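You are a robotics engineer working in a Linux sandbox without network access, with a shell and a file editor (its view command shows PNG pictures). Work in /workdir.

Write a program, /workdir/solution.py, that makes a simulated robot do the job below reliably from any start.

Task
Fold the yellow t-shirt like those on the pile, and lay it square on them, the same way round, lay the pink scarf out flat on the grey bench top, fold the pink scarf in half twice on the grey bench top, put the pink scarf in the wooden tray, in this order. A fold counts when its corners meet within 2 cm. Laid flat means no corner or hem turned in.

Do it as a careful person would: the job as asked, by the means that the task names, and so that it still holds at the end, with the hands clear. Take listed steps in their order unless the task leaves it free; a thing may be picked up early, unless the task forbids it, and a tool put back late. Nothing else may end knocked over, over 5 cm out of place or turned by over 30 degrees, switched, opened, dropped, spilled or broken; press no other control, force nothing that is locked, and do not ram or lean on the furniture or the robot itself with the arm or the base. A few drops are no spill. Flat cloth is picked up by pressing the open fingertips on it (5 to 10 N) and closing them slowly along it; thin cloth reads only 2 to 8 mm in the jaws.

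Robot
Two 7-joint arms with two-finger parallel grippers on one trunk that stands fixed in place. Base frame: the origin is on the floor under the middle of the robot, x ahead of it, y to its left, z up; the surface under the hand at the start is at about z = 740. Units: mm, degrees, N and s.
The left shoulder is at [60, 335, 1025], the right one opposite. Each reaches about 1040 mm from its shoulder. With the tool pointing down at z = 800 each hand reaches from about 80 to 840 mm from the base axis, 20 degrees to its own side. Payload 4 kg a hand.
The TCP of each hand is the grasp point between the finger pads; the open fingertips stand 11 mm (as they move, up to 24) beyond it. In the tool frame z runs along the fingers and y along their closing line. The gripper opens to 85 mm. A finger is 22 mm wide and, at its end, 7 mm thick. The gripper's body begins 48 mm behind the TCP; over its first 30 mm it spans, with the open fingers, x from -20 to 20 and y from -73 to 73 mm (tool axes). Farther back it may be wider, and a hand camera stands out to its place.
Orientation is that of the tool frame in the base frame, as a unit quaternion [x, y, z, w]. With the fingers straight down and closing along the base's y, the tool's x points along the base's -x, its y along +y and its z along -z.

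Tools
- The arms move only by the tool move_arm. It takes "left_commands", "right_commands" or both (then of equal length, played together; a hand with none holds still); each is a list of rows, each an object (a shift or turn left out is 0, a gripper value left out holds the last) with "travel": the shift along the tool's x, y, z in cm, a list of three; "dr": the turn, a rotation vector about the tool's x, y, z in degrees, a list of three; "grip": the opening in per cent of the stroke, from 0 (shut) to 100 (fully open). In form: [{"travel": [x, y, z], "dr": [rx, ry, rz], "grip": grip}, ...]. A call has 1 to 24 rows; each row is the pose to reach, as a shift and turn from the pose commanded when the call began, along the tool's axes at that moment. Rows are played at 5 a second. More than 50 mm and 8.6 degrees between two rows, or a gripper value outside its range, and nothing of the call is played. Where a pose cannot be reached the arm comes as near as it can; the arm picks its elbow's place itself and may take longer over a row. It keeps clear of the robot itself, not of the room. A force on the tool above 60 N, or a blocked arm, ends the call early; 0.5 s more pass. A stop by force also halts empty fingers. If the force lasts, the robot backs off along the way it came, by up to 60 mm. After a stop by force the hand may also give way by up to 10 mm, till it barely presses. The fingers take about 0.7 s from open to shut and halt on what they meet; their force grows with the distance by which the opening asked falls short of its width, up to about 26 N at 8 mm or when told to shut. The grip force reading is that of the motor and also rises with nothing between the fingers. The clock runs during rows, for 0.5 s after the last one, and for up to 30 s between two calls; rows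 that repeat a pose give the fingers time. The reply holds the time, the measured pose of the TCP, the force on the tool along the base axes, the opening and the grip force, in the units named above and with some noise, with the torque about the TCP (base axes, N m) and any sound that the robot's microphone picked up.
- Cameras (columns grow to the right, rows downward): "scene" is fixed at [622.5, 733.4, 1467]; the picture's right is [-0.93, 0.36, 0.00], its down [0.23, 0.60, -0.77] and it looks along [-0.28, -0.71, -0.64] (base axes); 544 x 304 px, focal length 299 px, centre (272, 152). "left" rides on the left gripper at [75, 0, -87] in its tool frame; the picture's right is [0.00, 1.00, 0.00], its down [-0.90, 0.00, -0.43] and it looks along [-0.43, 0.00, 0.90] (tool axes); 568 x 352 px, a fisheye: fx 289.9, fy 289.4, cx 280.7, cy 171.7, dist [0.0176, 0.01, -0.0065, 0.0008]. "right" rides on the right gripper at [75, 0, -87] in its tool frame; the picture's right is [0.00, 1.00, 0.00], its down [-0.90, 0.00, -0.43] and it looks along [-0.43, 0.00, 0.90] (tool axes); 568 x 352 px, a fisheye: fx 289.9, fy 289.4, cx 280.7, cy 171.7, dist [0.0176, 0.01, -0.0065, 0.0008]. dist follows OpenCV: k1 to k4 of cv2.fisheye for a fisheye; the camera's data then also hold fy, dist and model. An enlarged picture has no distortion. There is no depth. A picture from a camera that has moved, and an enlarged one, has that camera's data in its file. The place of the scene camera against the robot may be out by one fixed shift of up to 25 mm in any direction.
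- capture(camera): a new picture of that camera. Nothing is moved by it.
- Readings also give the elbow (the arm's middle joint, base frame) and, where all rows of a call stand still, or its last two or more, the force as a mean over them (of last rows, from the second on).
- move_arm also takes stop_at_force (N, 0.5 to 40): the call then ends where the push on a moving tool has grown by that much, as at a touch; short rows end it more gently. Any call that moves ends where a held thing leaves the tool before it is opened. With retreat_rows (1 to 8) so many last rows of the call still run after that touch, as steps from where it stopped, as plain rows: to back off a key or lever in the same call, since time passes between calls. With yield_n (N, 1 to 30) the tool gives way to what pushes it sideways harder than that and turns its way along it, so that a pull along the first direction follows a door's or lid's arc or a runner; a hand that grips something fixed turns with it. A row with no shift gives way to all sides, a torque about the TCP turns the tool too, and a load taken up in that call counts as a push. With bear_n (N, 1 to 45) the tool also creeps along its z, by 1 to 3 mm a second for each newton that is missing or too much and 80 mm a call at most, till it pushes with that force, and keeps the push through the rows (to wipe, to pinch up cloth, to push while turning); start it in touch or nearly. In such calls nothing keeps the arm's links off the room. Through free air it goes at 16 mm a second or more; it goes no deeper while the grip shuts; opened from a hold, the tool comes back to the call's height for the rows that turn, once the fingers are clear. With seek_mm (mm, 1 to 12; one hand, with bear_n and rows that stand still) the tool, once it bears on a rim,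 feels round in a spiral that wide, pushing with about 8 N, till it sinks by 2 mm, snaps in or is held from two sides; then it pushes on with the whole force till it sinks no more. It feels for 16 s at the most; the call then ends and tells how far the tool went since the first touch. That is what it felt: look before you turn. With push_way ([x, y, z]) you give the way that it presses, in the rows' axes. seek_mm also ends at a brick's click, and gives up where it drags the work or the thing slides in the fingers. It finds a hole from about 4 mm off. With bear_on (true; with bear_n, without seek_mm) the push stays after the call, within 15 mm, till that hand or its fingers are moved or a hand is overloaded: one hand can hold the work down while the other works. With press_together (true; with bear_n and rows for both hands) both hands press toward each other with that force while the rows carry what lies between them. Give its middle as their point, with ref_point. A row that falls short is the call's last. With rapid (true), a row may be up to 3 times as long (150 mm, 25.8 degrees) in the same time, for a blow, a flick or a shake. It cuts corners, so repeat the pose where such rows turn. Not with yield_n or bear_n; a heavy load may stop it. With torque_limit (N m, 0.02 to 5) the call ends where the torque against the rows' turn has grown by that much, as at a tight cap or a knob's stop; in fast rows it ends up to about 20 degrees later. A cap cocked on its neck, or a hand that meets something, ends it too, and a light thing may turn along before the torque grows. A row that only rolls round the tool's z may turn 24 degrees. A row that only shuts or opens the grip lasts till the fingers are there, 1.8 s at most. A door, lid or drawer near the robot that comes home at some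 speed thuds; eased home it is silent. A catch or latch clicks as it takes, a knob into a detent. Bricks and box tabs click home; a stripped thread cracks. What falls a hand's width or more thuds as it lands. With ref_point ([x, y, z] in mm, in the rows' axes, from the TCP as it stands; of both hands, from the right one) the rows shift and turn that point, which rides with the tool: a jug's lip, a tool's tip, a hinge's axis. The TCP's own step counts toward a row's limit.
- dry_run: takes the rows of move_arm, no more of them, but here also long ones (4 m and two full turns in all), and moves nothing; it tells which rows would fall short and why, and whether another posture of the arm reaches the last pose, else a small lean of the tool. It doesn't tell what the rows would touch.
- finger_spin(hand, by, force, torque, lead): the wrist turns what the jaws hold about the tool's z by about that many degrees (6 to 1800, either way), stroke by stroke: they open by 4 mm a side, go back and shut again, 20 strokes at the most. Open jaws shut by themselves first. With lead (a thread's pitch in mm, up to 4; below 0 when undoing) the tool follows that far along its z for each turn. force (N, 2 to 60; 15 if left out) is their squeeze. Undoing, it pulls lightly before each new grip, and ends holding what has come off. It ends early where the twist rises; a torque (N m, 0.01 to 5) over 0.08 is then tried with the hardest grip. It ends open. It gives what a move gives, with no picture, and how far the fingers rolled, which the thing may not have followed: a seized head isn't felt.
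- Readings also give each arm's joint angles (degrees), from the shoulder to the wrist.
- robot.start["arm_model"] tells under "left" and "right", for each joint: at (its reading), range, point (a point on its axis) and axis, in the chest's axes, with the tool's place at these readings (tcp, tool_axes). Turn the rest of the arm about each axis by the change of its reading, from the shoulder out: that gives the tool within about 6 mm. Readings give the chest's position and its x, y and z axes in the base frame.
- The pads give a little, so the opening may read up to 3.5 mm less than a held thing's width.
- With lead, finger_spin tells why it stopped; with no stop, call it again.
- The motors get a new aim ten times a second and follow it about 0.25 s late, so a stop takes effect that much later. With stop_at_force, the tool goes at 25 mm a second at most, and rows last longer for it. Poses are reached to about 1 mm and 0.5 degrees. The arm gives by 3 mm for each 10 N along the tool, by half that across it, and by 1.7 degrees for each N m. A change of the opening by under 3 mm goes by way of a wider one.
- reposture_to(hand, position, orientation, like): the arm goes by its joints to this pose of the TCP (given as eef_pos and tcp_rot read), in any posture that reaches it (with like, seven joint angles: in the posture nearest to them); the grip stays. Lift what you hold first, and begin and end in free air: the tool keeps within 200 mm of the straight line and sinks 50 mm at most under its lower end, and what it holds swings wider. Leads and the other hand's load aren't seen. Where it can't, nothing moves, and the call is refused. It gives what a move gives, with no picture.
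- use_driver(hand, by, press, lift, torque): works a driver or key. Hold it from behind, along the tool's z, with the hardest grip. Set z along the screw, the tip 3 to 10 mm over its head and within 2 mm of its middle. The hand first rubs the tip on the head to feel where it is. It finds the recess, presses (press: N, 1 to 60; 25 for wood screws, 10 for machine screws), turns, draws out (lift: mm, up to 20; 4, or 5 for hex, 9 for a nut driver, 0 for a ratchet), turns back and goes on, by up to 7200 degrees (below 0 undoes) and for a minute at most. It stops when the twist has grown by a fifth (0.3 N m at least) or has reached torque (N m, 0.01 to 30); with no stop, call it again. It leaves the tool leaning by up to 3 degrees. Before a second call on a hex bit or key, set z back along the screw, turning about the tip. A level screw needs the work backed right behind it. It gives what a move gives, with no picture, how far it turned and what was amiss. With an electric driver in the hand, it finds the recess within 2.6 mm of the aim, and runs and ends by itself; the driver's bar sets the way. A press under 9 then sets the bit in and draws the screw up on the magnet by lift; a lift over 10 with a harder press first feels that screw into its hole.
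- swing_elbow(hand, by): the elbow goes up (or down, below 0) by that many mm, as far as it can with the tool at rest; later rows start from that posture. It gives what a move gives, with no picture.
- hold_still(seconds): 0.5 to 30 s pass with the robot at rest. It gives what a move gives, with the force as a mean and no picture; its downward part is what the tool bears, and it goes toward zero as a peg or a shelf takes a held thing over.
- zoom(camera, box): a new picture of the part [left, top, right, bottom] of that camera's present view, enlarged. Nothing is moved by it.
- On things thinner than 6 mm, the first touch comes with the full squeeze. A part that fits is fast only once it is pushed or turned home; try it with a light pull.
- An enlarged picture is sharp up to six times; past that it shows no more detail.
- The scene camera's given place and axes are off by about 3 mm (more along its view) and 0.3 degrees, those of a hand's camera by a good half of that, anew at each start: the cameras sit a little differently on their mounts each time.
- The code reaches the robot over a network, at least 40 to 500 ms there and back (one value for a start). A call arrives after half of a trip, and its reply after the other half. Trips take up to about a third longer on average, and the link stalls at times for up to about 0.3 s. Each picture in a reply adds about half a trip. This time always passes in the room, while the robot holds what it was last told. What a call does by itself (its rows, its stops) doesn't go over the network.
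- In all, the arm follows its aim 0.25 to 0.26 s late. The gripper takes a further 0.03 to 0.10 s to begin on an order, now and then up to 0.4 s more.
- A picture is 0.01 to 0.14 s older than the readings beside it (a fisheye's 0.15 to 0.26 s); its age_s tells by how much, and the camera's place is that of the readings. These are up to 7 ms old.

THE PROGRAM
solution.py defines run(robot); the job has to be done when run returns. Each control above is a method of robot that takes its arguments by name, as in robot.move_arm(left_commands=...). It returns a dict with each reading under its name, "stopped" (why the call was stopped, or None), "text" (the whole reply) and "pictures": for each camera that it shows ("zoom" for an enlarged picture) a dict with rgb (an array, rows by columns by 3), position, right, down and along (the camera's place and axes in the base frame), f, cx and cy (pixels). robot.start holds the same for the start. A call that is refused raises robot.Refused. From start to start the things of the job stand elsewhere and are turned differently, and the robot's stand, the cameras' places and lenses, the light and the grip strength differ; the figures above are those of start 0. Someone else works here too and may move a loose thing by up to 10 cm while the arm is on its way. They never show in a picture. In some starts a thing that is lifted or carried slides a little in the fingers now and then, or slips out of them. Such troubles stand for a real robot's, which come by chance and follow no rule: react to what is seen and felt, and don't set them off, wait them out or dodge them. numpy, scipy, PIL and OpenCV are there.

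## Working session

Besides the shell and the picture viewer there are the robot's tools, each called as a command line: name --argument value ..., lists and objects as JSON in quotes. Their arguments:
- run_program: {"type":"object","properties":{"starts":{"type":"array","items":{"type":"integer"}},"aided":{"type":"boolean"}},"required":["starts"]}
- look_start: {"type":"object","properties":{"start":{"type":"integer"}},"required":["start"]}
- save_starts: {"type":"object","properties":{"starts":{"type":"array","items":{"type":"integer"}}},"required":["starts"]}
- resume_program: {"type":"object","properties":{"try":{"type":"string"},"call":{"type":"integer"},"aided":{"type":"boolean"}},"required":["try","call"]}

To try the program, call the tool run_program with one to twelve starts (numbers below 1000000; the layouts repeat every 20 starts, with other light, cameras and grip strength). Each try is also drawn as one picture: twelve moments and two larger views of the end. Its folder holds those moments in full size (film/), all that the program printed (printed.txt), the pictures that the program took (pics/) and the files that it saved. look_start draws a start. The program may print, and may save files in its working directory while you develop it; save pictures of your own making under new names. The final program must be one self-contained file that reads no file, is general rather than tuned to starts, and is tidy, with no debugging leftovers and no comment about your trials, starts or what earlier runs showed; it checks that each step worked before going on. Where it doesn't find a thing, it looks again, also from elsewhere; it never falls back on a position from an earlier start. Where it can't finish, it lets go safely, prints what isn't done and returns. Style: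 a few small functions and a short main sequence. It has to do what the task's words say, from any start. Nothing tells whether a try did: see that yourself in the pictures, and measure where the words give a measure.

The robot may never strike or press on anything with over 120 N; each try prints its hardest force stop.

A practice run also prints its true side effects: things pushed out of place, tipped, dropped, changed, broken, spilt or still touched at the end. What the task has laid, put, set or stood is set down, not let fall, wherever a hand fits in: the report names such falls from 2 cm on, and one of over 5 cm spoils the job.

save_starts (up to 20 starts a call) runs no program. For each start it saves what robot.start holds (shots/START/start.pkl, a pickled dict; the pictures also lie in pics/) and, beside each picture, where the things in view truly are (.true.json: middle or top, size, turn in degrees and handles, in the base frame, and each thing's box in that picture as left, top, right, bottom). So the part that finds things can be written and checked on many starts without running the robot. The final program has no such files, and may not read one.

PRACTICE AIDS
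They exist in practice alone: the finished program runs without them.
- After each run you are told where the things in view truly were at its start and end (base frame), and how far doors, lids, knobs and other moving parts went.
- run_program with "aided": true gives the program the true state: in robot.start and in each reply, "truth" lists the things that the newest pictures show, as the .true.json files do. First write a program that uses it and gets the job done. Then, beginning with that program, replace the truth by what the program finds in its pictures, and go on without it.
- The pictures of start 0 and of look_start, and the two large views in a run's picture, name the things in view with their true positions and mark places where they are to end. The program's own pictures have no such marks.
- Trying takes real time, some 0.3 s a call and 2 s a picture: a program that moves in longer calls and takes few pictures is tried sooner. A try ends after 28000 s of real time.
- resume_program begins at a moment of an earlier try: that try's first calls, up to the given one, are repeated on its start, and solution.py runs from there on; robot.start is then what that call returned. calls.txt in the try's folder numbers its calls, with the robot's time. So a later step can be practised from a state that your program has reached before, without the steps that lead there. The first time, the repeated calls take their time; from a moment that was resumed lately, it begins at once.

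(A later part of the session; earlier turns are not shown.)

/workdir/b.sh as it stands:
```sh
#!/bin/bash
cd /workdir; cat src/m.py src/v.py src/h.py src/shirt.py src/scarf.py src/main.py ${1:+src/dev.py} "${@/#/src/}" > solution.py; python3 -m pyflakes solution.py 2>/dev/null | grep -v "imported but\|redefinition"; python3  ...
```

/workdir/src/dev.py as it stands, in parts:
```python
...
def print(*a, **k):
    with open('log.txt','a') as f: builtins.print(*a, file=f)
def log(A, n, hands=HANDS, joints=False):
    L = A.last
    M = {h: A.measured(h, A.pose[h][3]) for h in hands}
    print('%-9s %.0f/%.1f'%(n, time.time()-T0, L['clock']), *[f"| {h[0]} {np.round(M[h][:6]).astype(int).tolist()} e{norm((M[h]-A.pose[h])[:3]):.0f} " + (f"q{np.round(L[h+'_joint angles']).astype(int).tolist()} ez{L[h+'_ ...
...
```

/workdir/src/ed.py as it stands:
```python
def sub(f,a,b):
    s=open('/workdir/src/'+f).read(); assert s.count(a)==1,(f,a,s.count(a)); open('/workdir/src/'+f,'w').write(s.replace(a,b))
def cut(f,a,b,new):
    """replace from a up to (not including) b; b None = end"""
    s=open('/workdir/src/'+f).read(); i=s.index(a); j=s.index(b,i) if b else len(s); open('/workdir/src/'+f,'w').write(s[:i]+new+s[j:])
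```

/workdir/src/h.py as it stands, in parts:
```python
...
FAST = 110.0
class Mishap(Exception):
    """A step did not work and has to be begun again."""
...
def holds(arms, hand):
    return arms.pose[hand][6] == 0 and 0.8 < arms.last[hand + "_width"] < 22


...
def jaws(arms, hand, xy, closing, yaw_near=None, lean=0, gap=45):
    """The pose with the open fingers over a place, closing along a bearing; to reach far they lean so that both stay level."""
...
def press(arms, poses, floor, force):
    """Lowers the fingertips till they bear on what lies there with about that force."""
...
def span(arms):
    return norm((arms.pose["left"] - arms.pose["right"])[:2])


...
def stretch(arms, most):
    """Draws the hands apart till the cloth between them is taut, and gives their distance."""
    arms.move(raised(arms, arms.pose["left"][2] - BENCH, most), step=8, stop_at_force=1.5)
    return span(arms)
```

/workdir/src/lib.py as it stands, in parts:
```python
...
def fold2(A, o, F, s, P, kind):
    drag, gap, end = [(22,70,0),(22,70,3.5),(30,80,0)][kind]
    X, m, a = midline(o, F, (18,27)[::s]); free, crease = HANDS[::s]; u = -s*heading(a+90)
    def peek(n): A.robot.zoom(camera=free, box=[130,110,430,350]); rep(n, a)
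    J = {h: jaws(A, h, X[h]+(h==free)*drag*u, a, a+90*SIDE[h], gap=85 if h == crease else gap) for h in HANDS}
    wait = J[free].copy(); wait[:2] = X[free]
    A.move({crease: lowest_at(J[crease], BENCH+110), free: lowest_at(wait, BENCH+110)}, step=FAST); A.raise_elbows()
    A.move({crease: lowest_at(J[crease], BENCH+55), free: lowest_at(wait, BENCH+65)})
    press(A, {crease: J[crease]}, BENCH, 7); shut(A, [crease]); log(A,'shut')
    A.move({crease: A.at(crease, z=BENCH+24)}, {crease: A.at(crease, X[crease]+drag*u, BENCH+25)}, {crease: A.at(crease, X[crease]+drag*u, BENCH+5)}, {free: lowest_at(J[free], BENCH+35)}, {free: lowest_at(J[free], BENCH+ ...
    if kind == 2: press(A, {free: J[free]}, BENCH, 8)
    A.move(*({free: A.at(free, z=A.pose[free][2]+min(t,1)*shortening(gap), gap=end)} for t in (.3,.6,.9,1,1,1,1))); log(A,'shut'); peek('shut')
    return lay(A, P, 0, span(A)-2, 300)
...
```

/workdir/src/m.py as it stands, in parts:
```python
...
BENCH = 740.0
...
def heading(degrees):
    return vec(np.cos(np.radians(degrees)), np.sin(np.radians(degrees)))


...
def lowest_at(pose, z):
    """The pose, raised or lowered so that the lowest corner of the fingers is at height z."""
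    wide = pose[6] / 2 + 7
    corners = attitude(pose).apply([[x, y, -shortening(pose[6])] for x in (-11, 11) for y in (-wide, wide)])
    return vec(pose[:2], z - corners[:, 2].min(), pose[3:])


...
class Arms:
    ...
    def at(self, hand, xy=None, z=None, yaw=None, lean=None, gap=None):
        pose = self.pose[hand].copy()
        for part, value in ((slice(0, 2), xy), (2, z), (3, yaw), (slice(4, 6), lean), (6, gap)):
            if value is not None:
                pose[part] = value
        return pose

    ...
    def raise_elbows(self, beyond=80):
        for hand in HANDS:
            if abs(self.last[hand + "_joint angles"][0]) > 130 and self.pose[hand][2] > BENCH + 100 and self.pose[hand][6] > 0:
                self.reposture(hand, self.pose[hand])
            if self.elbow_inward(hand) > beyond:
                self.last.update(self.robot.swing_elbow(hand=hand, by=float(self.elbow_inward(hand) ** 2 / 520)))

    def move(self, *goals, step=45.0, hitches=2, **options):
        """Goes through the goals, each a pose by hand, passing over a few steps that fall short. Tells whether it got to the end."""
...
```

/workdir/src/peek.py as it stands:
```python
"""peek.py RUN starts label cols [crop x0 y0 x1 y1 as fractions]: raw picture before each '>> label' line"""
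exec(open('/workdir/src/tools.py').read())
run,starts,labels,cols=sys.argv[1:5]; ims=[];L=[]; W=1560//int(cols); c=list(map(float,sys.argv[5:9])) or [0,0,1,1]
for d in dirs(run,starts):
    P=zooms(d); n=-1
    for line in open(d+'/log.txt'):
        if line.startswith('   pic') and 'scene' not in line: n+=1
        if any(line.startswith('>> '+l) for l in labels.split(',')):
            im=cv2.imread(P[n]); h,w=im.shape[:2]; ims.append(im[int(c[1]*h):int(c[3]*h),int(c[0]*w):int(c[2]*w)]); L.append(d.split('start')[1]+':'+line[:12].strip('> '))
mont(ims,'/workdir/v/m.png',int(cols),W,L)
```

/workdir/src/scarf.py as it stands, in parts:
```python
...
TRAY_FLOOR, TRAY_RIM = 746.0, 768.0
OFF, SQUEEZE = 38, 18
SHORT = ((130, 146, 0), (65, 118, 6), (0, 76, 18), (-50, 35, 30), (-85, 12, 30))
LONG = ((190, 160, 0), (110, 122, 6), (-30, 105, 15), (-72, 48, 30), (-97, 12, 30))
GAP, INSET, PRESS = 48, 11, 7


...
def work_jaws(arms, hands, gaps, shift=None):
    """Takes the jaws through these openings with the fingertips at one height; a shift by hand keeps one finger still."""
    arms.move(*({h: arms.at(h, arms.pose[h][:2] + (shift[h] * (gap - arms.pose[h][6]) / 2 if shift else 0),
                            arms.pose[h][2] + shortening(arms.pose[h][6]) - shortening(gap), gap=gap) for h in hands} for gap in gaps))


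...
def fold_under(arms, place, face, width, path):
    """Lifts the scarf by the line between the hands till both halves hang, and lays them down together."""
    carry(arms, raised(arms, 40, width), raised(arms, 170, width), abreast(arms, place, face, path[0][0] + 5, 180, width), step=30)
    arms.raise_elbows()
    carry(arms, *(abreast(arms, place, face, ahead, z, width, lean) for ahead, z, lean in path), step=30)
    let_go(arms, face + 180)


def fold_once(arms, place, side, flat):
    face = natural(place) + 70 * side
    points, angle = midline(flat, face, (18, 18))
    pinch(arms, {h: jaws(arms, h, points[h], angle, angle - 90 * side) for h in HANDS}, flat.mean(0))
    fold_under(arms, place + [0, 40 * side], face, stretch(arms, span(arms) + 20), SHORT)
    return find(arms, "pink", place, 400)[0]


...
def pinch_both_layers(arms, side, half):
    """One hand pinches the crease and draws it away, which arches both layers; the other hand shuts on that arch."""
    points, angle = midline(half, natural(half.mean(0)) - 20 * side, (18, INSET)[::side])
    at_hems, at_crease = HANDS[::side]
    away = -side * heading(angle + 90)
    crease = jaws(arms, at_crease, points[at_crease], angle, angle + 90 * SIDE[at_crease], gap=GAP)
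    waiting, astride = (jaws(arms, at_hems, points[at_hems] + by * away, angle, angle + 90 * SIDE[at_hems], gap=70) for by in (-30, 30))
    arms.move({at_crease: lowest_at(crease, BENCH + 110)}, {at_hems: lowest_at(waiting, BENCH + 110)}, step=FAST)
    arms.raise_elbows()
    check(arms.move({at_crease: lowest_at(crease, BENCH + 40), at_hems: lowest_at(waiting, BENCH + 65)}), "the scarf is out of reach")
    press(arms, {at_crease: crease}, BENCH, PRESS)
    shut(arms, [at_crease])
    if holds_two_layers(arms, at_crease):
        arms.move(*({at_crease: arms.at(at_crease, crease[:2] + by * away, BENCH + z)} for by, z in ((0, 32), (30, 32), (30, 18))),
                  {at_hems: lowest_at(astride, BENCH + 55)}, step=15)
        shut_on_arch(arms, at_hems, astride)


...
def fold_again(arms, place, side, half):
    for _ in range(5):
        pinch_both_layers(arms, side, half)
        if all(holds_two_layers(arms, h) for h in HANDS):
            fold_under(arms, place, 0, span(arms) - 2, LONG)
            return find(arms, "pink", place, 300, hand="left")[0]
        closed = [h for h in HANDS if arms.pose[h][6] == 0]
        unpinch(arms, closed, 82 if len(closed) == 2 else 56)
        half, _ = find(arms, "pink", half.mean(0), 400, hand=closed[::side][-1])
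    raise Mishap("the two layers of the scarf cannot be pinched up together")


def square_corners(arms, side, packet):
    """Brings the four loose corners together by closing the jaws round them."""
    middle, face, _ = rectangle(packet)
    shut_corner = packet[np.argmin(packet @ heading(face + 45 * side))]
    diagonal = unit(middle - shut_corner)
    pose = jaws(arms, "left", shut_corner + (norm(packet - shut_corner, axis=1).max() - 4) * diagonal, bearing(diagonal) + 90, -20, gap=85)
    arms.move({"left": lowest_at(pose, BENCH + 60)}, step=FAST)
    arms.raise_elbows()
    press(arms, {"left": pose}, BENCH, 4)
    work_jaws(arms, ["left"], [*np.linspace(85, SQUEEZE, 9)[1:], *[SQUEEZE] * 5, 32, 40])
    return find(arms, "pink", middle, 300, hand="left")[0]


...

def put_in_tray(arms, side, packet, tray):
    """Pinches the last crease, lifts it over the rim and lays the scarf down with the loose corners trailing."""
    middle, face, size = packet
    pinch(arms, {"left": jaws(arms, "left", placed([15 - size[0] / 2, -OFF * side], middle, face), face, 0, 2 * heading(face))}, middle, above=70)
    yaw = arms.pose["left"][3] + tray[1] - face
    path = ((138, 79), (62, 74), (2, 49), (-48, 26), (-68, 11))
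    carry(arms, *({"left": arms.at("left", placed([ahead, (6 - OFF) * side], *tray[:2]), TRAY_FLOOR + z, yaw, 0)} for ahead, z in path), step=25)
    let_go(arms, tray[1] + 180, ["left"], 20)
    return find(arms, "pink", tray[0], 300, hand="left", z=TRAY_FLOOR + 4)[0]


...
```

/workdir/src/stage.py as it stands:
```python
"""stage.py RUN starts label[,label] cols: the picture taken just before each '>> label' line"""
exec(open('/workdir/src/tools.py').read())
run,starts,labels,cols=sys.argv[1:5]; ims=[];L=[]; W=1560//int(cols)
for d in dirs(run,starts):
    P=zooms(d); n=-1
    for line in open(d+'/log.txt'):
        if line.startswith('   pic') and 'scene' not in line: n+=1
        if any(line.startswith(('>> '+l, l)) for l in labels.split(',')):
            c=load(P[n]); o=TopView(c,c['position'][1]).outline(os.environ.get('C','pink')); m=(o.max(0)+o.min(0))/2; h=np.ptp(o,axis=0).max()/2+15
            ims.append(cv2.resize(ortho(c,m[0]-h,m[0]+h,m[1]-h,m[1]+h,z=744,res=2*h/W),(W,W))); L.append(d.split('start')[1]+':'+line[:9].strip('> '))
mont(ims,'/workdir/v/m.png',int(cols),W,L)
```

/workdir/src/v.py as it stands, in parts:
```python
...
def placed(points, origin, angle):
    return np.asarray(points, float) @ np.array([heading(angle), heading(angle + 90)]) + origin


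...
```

```bash
cd /workdir && grep -v "pic\|truth" runs/041_start147/log.txt | cut -c1-230; python3 src/peek.py 041 144,145,146,147,149,155 arch 3
```

```text
Wed Dec 23 01:30:36 2026 variant (21, 30, 1.5, 14, 1.2, 3)
fit 0.22 [627,198] -26
flat 0.22 [139,223,97,16] 0.37
shut      122/44.9 | l [507, 222, 742, 0, 0, 0] e2 F[0, -2, 0] w2.0 el1 q-11 | r [543, 3, 742, 19, 0, 0] e3 F[-1, 2, 2] w2.4 el-32 q-22
pinch     131/46.0 | l [505, 222, 799, 0, 0, 0] e3 F[0, -3, 0] w2.0 el5 q-11 | r [540, 2, 801, 19, 0, 0] e4 F[-1, 3, -1] w2.4 el-34 q-22
carry     148/48.9 | l [662, -94, 1090, -42, 18, -13] e2 F[0, -2, -1] w2.0 el-10 q6 | r [543, -281, 1091, -23, 0, 0] e2 F[2, 2, 0] w2.4 el-5 q-28
stretch   153/49.9 | l [662, -95, 1091, -42, 19, -13] e0 F[-1, -2, 0] w2.0 el-12 q5 | r [542, -282, 1090, -23, 0, 0] e0 F[1, 2, 0] w2.4 el-5 q-28
carry     185/54.3 | l [487, 18, 760, -42, 0, 0] e2 F[-1, -1, 0] w2.0 el-23 q0 | r [368, -168, 761, -22, 0, 0] e1 F[0, 2, 0] w2.4 el-3 q-50
fit 0.95 [531,-164] 146
flat 0.95 [9,6,2,2] 0.98
shut      245/70.1 | l [413, -84, 741, -33, 0, 0] e4 F[-1, 0, 5] w2.1 el-31 q-23 | r [653, -246, 742, -33, 0, 0] e3 F[-1, 0, 0] w2.0 el10 q-38
pinch     252/71.3 | l [412, -83, 796, -33, 0, 0] e4 F[1, 1, 0] w2.1 el-30 q-23 | r [651, -245, 800, -33, 0, 0] e3 F[0, 0, -1] w2.0 el13 q-38
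stretch   258/72.5 | l [408, -80, 796, -33, 0, 0] e0 F[1, -1, 0] w2.1 el-31 q-23 | r [656, -247, 800, -33, 0, 0] e0 F[0, 0, 0] w2.0 el10 q-38
carry     281/75.7 | l [498, 78, 922, -32, 0, 0] e2 F[1, 0, 0] w2.1 el-26 q-2 | r [751, -83, 920, -32, 9, 3] e2 F[-1, 1, 0] w2.0 el3 q-50
carry     307/79.0 | l [381, -107, 754, -32, 16, 26] e2 F[1, 0, 0] w2.1 el5 q-46 | r [632, -267, 751, -32, 16, 25] e1 F[0, 1, 1] w2.0 el-88 q0
let_go    315/81.3 | l [364, -130, 835, -32, 16, 25] e4 F[0, 0, 0] w29.9 el1 q-43 | r [617, -294, 830, -32, 16, 25] e3 F[-1, -1, 0] w30.2 el-73 q-2
>> fold1 [169,342] [[-13,171],[1,160],[4,-169],[8,-162]] z [3,9,1,1] max 340
shut      356/97.6 | r [498, -191, 742, -121, 0, 0] e2 F[1, 0, 1] w3.3 el41 q-124
>> w right 3.3
>> arch  [[-148,-10],[-137,6],[145,0],[140,4]] z [5,9,1,1] max 293
work_jaws_shut 416/103.8 | l [551, -97, 750, 59, 0, 0] e2 F[0, 0, 0] w4.2 el66 q-86 | r [480, -218, 760, -121, 0, 0] e2 F[0, -1, 0] w3.3 el42 q-121
>> w left 4.2
>> w right 3.3
carry     459/107.8 | l [771, -43, 923, 89, 19, -10] e3 F[0, -1, 0] w3.1 el38 q-108 | r [771, -183, 917, -91, 8, 2] e4 F[-1, 1, 0] w3.3 el9 q-99
carry     512/111.4 | l [477, -44, 753, 89, 30, 0] e2 F[0, 0, 0] w3.1 el148 q-122 | r [478, -182, 752, -91, 30, 0] e1 F[0, 0, 1] w2.6 el64 q-116
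let_go    523/113.2 | l [450, -45, 833, 89, 30, 0] e2 F[0, 0, 0] w30.1 el162 q-124 | r [449, -181, 832, -91, 30, 0] e1 F[1, 0, 0] w30.1 el78 q-108
>> fold2 [199,181] [[-24,9],[-10,10],[34,-24],[-1,4]] z [1,1,1,3] max 66
>> square [197,181] [[-23,10],[-10,11],[34,-24],[-2,4]] z [1,1,1,1] max 66
MISHAP the corners do not meet after the second fold
Not done: lay the scarf flat and fold it twice; put the folded scarf in the tray (the corners do not meet after the second fold).
Wed Dec 23 01:40:37 2026
```

View /workdir/v/m.png

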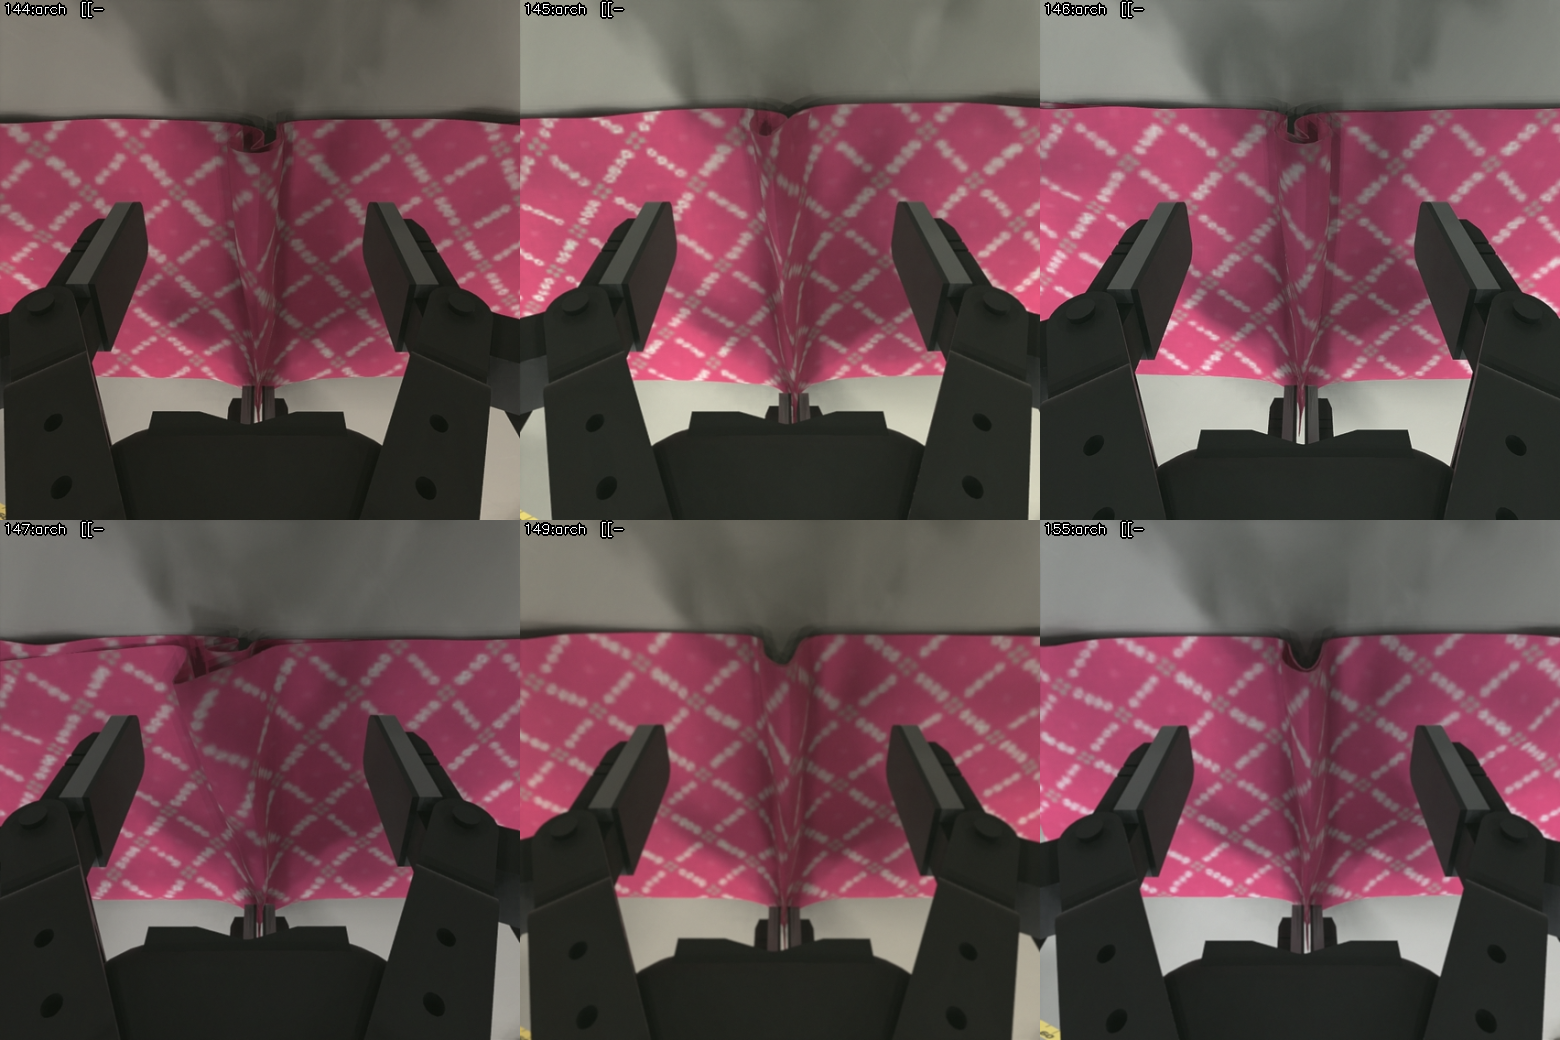

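```bash
cd /workdir && cat > src/w4.py <<'E'
import sys,re,glob
for run in sys.argv[1:]:
  for d in sorted(glob.glob(f'/workdir/runs/{run}_start*')):
    try: L=open(d+'/log.txt').read().split('\n')
    except: continue
    idx=[i for i,l in enumerate(L) if l.startswith('>> fold2')]
    for i in idx:
        js=[j for j in range(i) if L[j].startswith('work_jaws_shut')]
        if not js: continue
        j=js[-1]
        W=[re.findall(r' w([\d.]+) ',l) for l in L[j:i] if l.startswith(('work_jaws_shut','carry'))]
        f1=[l for l in L[:i] if l.startswith(('>> fold1','>> again'))][-1]
        print(d[-12:], 'L',*[w[0] for w in W],' R',*[w[1] for w in W], L[i].split()[-1], ' ', f1[3:70])
E
python3 src/w4.py 037 038 039 040 041
```

```text
041_start144 L 3.6 3.6 3.6  R 4.0 4.0 4.0 16   fold1 [172,343] [[3,165],[-2,167],[2,-166],[-3,-166]] z [3,3,1,1] m
041_start145 L 3.2 3.2 3.8  R 2.4 2.4 2.4 9   fold1 [171,342] [[2,169],[0,164],[-1,-166],[-1,-167]] z [4,3,1,3] m
041_start146 L 3.2 3.2 3.2  R 4.0 4.0 4.0 14   fold1 [169,338] [[0,168],[2,168],[-2,-169],[0,-167]] z [4,1,1,1] ma
041_start147 L 4.2 3.1 3.1  R 3.3 3.3 2.6 66   fold1 [169,342] [[-13,171],[1,160],[4,-169],[8,-162]] z [3,9,1,1] m
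041_start148 L 4.8 2.5 2.5  R 3.8 3.8 3.8 14   fold1 [171,342] [[1,-165],[-2,-168],[0,165],[1,167]] z [2,1,1,2] ma
041_start149 L 3.5 3.5 4.0  R 3.0 3.0 3.0 14   fold1 [172,340] [[4,166],[0,168],[-2,-166],[-2,-167]] z [1,1,1,2] m
041_start150 L 3.0 3.0 3.0  R 3.9 3.9 3.9 16   fold1 [172,342] [[1,164],[-3,169],[0,-166],[2,-167]] z [1,1,1,9] ma
041_start151 L 4.2 4.2 4.5  R 2.7 2.7 2.7 15   fold1 [171,339] [[4,165],[1,168],[-3,-166],[-3,-168]] z [1,1,1,4] m
041_start152 L 3.6 3.6 3.6  R 3.9 3.9 3.9 12   fold1 [171,341] [[-4,163],[0,168],[2,-166],[2,-166]] z [10,1,1,2] m
041_start153 L 3.7 3.7 3.7  R 3.6 3.6 3.6 14   fold1 [171,339] [[3,165],[-3,168],[3,-166],[-3,-166]] z [1,1,1,3] m
041_start155 L 3.6 3.6 3.6  R 3.1 2.8 2.8 17   fold1 [171,339] [[3,165],[-2,169],[0,-167],[0,-167]] z [1,1,1,3] ma
041_start162 L 3.7 3.7 3.7  R 4.0 4.0 4.0 12   fold1 [170,338] [[2,167],[1,166],[-3,-165],[0,-168]] z [3,1,3,6] ma
```

```bash
cd /workdir && python3 src/stage.py 041 147,148 "flat 0.9,fold1,fold2" 3; ls runs | sed 's/_.*//' | uniq -c | tail -8; df -h /workdir | tail -1
```

```text
     12 034
     12 035
      1 036
      1 037
      1 038
      1 039
      1 040
     12 041
/dev/vda        252G  3.6G   78G   5% /
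```

View /workdir/v/m.png

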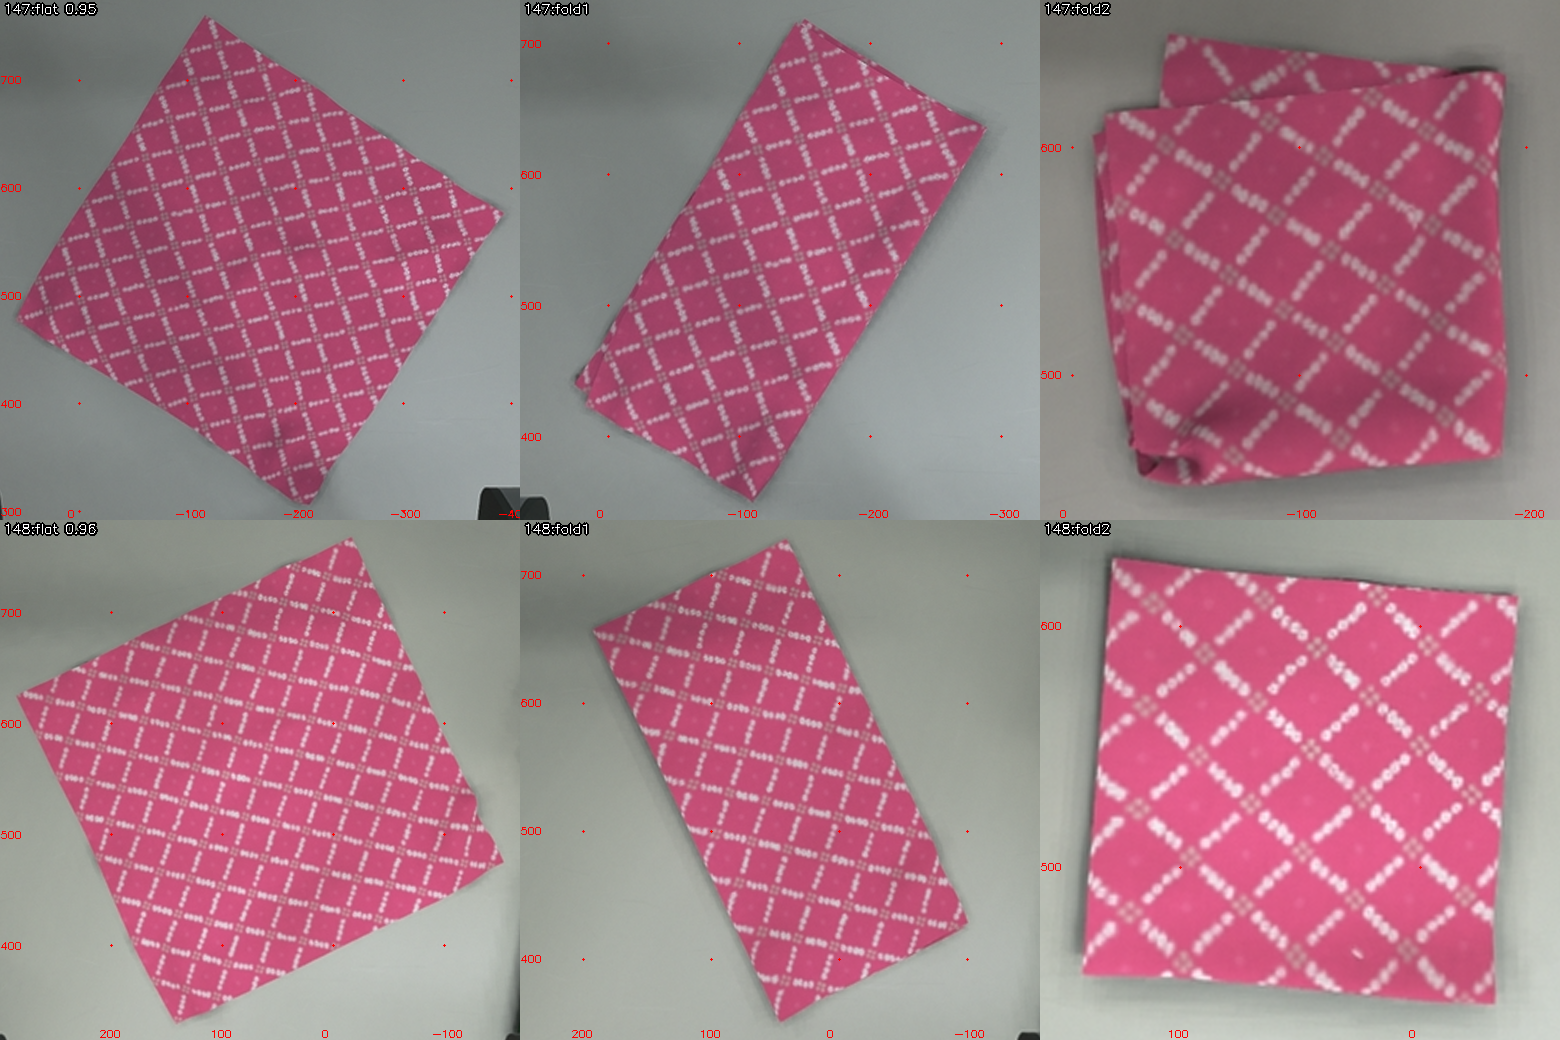

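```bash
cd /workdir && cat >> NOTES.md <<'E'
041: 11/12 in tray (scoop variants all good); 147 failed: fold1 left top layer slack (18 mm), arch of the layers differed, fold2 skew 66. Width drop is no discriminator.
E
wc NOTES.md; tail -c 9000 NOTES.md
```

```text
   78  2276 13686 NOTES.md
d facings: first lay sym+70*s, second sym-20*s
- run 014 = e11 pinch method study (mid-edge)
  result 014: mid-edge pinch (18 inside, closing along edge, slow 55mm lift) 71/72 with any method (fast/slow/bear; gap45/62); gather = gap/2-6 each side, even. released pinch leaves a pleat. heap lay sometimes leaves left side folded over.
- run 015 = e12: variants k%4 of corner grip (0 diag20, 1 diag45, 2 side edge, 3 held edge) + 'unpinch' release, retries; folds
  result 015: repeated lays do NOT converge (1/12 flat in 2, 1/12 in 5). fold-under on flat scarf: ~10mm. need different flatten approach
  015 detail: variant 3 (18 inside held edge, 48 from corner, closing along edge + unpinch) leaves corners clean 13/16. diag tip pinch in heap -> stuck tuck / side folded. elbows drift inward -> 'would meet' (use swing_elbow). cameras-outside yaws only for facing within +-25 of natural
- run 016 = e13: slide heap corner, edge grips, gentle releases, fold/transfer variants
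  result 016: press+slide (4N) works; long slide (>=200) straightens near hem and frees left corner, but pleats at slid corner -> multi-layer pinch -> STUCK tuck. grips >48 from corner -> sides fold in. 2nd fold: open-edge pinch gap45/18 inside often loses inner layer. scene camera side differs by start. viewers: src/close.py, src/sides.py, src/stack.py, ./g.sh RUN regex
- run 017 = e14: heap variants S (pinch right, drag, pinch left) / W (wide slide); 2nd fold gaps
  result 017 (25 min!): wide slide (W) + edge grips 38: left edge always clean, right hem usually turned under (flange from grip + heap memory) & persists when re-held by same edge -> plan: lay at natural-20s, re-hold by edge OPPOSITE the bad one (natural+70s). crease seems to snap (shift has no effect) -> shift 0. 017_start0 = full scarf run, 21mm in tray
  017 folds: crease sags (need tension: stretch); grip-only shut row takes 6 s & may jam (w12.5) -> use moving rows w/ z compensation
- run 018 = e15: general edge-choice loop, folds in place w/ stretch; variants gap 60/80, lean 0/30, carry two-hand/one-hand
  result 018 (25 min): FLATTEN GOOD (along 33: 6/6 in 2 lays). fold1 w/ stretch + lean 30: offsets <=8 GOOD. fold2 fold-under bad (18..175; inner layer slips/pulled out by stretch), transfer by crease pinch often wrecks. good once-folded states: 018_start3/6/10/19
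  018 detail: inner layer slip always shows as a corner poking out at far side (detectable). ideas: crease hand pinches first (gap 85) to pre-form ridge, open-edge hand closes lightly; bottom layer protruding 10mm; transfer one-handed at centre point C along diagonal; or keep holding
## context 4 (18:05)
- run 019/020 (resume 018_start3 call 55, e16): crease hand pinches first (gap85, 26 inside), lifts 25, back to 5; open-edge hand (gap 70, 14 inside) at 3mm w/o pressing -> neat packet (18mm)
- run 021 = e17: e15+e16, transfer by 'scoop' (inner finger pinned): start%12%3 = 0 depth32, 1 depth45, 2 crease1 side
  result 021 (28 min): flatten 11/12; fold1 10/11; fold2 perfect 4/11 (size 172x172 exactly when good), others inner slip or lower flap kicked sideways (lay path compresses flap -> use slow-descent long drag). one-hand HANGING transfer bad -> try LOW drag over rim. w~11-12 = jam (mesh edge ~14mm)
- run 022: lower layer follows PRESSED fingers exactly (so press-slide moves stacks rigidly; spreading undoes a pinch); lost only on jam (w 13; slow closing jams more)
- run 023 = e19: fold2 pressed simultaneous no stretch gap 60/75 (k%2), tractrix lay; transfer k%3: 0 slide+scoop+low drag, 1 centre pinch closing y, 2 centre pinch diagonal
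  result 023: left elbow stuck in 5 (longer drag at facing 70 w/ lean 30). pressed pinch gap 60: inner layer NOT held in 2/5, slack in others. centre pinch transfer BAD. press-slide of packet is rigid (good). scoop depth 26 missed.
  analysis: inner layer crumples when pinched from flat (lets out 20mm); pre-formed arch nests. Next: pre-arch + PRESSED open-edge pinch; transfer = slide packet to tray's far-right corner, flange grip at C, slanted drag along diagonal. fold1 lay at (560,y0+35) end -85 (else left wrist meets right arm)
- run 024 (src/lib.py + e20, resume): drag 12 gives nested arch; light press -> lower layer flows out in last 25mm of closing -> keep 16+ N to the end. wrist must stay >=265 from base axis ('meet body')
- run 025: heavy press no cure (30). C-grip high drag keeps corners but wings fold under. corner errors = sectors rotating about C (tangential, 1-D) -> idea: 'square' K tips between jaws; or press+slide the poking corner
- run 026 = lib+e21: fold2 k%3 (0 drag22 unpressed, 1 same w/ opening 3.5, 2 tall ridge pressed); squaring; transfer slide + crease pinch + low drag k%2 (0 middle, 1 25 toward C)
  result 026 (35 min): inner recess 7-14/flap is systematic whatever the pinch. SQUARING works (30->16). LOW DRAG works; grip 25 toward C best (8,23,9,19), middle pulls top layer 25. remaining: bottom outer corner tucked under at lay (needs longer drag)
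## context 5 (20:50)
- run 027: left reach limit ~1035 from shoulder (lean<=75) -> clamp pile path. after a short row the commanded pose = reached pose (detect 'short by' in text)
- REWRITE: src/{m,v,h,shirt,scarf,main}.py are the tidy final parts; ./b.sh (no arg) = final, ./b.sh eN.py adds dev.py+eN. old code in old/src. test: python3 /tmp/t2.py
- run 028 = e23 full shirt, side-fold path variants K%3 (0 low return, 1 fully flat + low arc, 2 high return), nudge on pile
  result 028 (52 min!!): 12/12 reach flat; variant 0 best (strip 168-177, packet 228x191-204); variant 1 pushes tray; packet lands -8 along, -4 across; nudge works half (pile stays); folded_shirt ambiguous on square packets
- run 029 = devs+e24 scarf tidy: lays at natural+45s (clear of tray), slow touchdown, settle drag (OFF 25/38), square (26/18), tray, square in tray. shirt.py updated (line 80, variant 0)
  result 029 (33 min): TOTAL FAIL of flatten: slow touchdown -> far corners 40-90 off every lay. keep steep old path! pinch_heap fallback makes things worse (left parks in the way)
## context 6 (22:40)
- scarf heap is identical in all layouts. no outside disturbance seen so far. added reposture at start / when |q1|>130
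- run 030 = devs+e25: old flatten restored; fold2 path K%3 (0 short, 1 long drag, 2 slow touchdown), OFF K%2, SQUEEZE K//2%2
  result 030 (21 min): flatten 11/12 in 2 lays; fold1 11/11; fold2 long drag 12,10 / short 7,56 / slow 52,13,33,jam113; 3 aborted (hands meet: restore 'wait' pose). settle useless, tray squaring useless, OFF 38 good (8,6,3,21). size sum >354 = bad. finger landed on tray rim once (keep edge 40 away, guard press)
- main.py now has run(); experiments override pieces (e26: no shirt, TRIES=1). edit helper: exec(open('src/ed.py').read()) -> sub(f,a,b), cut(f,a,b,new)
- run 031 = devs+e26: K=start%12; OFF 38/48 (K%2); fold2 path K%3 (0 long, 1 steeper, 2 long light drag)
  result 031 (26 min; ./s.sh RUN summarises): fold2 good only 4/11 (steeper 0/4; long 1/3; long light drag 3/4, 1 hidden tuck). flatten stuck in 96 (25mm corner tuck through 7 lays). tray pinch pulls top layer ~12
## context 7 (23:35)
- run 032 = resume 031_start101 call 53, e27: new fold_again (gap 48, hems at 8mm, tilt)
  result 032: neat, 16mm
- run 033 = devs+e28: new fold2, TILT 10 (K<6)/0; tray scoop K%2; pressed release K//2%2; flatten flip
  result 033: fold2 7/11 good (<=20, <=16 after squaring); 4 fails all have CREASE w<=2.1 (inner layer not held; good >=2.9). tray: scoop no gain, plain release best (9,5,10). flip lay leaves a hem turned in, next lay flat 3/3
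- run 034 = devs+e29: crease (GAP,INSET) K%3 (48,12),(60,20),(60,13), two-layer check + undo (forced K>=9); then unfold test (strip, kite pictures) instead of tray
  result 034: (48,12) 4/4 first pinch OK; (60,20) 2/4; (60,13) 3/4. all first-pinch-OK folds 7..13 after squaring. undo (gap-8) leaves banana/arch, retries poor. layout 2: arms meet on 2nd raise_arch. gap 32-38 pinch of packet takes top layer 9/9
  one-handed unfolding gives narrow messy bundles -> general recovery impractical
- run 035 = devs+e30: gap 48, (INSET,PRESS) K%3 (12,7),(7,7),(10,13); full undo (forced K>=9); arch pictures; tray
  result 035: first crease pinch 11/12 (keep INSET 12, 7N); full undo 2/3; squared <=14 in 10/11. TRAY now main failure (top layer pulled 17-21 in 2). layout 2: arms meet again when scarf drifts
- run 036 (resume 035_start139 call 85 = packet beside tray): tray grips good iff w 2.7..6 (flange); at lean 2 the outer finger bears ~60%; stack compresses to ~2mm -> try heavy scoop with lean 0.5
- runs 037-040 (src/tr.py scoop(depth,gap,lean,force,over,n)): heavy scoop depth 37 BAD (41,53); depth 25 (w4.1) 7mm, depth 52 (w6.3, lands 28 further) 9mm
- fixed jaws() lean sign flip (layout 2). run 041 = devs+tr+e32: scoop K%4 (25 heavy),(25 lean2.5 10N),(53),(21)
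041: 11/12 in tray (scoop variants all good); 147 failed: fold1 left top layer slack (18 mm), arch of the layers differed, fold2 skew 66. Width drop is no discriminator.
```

```bash
cd /workdir && ls -d runs/028_* | tr '\n' ' '; cat > /tmp/p.py <<'E'
exec(open('src/ed.py').read())
f='src/scarf.py'
sub(f,'''OFF, SQUEEZE = 38, 18
SHORT = ((130, 146, 0), (65, 118, 6), (0, 76, 18), (-50, 35, 30), (-85, 12, 30))
LONG = ((190, 160, 0), (110, 122, 6), (-30, 105, 15), (-72, 48, 30), (-97, 12, 30))
GAP, INSET, PRESS = 48, 11, 7
''','')
sub(f,'''    fold_under(arms, place + [0, 40 * side], face, stretch(arms, span(arms) + 20), SHORT)''','''    path = ((130, 146, 0), (65, 118, 6), (0, 76, 18), (-50, 35, 30), (-85, 12, 30))
    fold_under(arms, place + [0, 40 * side], face, stretch(arms, span(arms) + 20), path)''')
sub(f,'(18, INSET)','(18, 12)'); sub(f,'gap=GAP','gap=48'); sub(f,'BENCH, PRESS)','BENCH, 7)')
sub(f,'''            fold_under(arms, place, 0, span(arms) - 2, LONG)''','''            path = ((190, 160, 0), (110, 122, 6), (-30, 105, 15), (-72, 48, 30), (-97, 12, 30))
            fold_under(arms, place, 0, span(arms) - 2, path)''')
sub(f,'[*np.linspace(85, SQUEEZE, 9)[1:], *[SQUEEZE] * 5, 32, 40]','[*np.linspace(85, 18, 9)[1:], *[18] * 5, 32, 40]')
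cut(f,'def put_in_tray','    yaw = arms.pose["left"][3] + tray[1] - face','''def scoop_crease(arms, edge, inward):
    """One finger pins all the layers while the other pushes the crease up against it."""
    for gap in (33, 36, 39):
        pose = jaws(arms, "left", edge + (gap / 2 - 9) * heading(inward), inward, 0, 1.5 * heading(inward), gap)
        arms.move({"left": lowest_at(pose, BENCH + 60)}, step=FAST)
        arms.raise_elbows()
        press(arms, {"left": pose}, BENCH, 12)
        work_jaws(arms, ["left"], [gap * 2 / 3, gap / 3, 0, 0, 0, 0], {"left": -1.2 * heading(inward)})
        arms.move({"left": arms.at("left", z=BENCH + 60)}, step=25)
        if holds(arms, "left"):
            return
    raise Mishap("the folded scarf cannot be pinched up")


def put_in_tray(arms, side, packet, tray):
    """Takes the last crease, lifts it over the rim and lays the scarf down with the loose corners trailing."""
    middle, face, size = packet
    scoop_crease(arms, placed([-size[0] / 2, -38 * side], middle, face), face)
''')
sub(f,'(6 - OFF) * side','-32 * side')
E
cat src/ed.py; python3 /tmp/p.py; sed -n '/^def scoop_crease/,$p' src/scarf.py; ./b.sh; cat /tmp/t3.py | head -40
```

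```text
runs/028_start20 runs/028_start21 runs/028_start22 runs/028_start23 runs/028_start24 runs/028_start25 runs/028_start26 runs/028_start27 runs/028_start28 runs/028_start29 runs/028_start30 runs/028_start36 def sub(f,a,b):
    s=open('/workdir/src/'+f).read(); assert s.count(a)==1,(f,a,s.count(a)); open('/workdir/src/'+f,'w').write(s.replace(a,b))
def cut(f,a,b,new):
    """replace from a up to (not including) b; b None = end"""
    s=open('/workdir/src/'+f).read(); i=s.index(a); j=s.index(b,i) if b else len(s); open('/workdir/src/'+f,'w').write(s[:i]+new+s[j:])
exec(open('/workdir/src/tools.py').read())
from fake import Fake
os.chdir('/tmp/start2'); os.system('rm -f log.txt')
R='/workdir/runs/'; a=zooms(R+'026_start3'); 
pics=[load(a[i]) for i in (0,1,2,3,4,5,5,8,10,0,10,0,11,0,11,12,12)]
exec(open("/workdir/solution.py").read())
TRUTH['pink scarf']=dict(own_corners=[[676.0, 250.0, 741.0], [706.0, 364.0, 741.0], [545.0, 371.0, 741.0], [535.0, 169.0, 741.0]],top_z=0,lies_open=1)
run(Fake(0,pics))Traceback (most recent call last):
  File "/tmp/p.py", line 3, in <module>
    sub(f,'''OFF, SQUEEZE = 38, 18
    ~~~^^^^^^^^^^^^^^^^^^^^^^^^^^^
    SHORT = ((130, 146, 0), (65, 118, 6), (0, 76, 18), (-50, 35, 30), (-85, 12, 30))
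    ^^^^^^^^^^^^^^^^^^^^^^^^^^^^^^^^^^^^^^^^^^^^^^^^^^^^^^^^^^^^^^^^^^^^^^^^^^^^^^^^
    LONG = ((190, 160, 0), (110, 122, 6), (-30, 105, 15), (-72, 48, 30), (-97, 12, 30))
    ^^^^^^^^^^^^^^^^^^^^^^^^^^^^^^^^^^^^^^^^^^^^^^^^^^^^^^^^^^^^^^^^^^^^^^^^^^^^^^^^^^^
    GAP, INSET, PRESS = 48, 11, 7
    ^^^^^^^^^^^^^^^^^^^^^^^^^^^^^
    ''','')
    ^^^^^^^
  File "<string>", line 2, in sub
FileNotFoundError: [Errno 2] No such file or directory: '/workdir/src/src/scarf.py'
```

```bash
cd /workdir && sed -i "s#f='src/scarf.py'#f='scarf.py'#" /tmp/p.py && python3 /tmp/p.py; sed -n '/^def scoop_crease/,$p' src/scarf.py; ./b.sh; cat >> src/devs.py <<'E'
_sc = scoop_crease
def scoop_crease(A, *a):
    _sc(A, *a); log(A, 'pinch', ['left'])
E
./b.sh devs.py; cat /tmp/t2.py; python3 /tmp/t2.py; tail -5 /tmp/start*/log.txt | cut -c1-200
```

```text
def scoop_crease(arms, edge, inward):
    """One finger pins all the layers while the other pushes the crease up against it."""
    for gap in (33, 36, 39):
        pose = jaws(arms, "left", edge + (gap / 2 - 9) * heading(inward), inward, 0, 1.5 * heading(inward), gap)
        arms.move({"left": lowest_at(pose, BENCH + 60)}, step=FAST)
        arms.raise_elbows()
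        press(arms, {"left": pose}, BENCH, 12)
        work_jaws(arms, ["left"], [gap * 2 / 3, gap / 3, 0, 0, 0, 0], {"left": -1.2 * heading(inward)})
        arms.move({"left": arms.at("left", z=BENCH + 60)}, step=25)
        if holds(arms, "left"):
            return
    raise Mishap("the folded scarf cannot be pinched up")


def put_in_tray(arms, side, packet, tray):
    """Takes the last crease, lifts it over the rim and lays the scarf down with the loose corners trailing."""
    middle, face, size = packet
    scoop_crease(arms, placed([-size[0] / 2, -38 * side], middle, face), face)
    yaw = arms.pose["left"][3] + tray[1] - face
    path = ((138, 79), (62, 74), (2, 49), (-48, 26), (-68, 11))
    carry(arms, *({"left": arms.at("left", placed([ahead, -32 * side], *tray[:2]), TRAY_FLOOR + z, yaw, 0)} for ahead, z in path), step=25)
    let_go(arms, tray[1] + 180, ["left"], 20)
    return find(arms, "pink", tray[0], 300, hand="left", z=TRAY_FLOOR + 4)[0]


def folded_to(outline, size, slack):
    """Whether a folded piece is no larger than it is when its corners meet, and not crumpled either."""
    excess = np.sort(rectangle(outline)[2]) - size
    return excess.min() > -12 and excess.sum() < slack
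exec(open('/workdir/src/tools.py').read())
from fake import Fake
os.chdir('/tmp/start2'); os.system('rm -f log.txt')
R='/workdir/runs/'; a=zooms(R+'010_start0'); b=zooms(R+'010_start11'); c=zooms(R+'012_start11')
pics=[load(p) for p in (a[1],a[2],a[3],b[3],b[4],b[0],c[1],c[2])]
exec(open("/workdir/solution.py").read())
run(Fake(0,pics))tail: option used in invalid context -- 5
```

```bash
cd /workdir && tail -n 12 /tmp/start2/log.txt | cut -c1-200; cat src/fake.py 2>/dev/null | head -40; grep -c . runs/028_start20/log.txt; tail -n 2 runs/028_start*/log.txt | grep -c 2026; for d in runs/028_start*; do echo $d $(grep -c "^fit" $d/log.txt) $(grep let_go $d/log.txt | tail -1 | cut -c10-22); done
```

```text
   pic 47 zoom right
   pic 49 zoom left
   pic 51 zoom right
   pic 53 zoom left
MISHAP nothing pink is to be seen
   pic 57 zoom right
   pic 59 zoom left
   pic 61 zoom right
   pic 63 zoom left
MISHAP nothing pink is to be seen
Not done: lay the scarf flat and fold it twice; put the folded scarf in the tray (nothing pink is to be seen).
Wed Dec 23 01:55:25 2026
"""kinematic stand-in: checks row limits and code paths; pictures come from a list"""
import numpy as np, pickle, sys, os
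from scipy.spatial.transform import Rotation as Rot
class Fake:
    class Refused(Exception): pass
    def __init__(s, start, pics):
        s.start = pickle.load(open(f'/workdir/shots/{start}/start.pkl','rb')); s.st = {k:v for k,v in s.start.items() if k!='pictures'}; s.pics = list(pics); s.st['text']=''; s.st['stopped']=None
    def move_arm(s, left_commands=None, right_commands=None, rapid=False, **k):
        for h,c in (('left',left_commands),('right',right_commands)):
            if not c: continue
            assert len(c)<=24
            R=Rot.from_quat(s.st[h+'_tcp_rot']); p=np.array(s.st[h+'_eef_pos']); t0=np.zeros(3); r0=Rot.identity()
            for row in c:
                t=np.array(row['travel'])*10; r=Rot.from_rotvec(row['dr'],degrees=True)
                assert np.linalg.norm(t-t0)<=(150 if rapid else 50) and np.degrees((r0.inv()*r).magnitude())<=(25.8 if rapid else 8.6),(h,t-t0)
                t0,r0=t,r
            s.st[h+'_eef_pos']=(p+R.apply(t)).tolist(); s.st[h+'_tcp_rot']=(R*r).as_quat().tolist(); s.st[h+'_width']=max(3.,row['grip']*.85); s.st[h+'_force']=[0,0,7]; n=len(c)
        s.st['clock']+=n*.2+.7
        return dict(s.st)
    def zoom(s, camera, box): return {'pictures':{'zoom':s.pics.pop(0) if len(s.pics)>1 else s.pics[0]}}
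    def capture(s, camera): return {'pictures':{camera:s.start['pictures'][camera]}}
    def swing_elbow(s, hand, by): return dict(s.st)
    def hold_still(s, seconds): return dict(s.st)
    def reposture_to(s, hand, position, orientation, like): s.st[hand+'_eef_pos']=position; s.st[hand+'_tcp_rot']=orientation; return dict(s.st)
65
0
runs/028_start20 4 2959/171.0 |
runs/028_start21 4 2913/155.6 |
runs/028_start22 3 2221/128.1 |
runs/028_start23 4 2827/172.1 |
runs/028_start24 4 2832/169.2 |
runs/028_start25 4 2954/181.7 |
runs/028_start26 4 2539/161.2 |
runs/028_start27 4 2796/179.3 |
runs/028_start28 4 2444/150.4 |
runs/028_start29 4 2817/160.8 |
runs/028_start30 5 2955/197.7 |
runs/028_start36 4 2817/173.9 |
```

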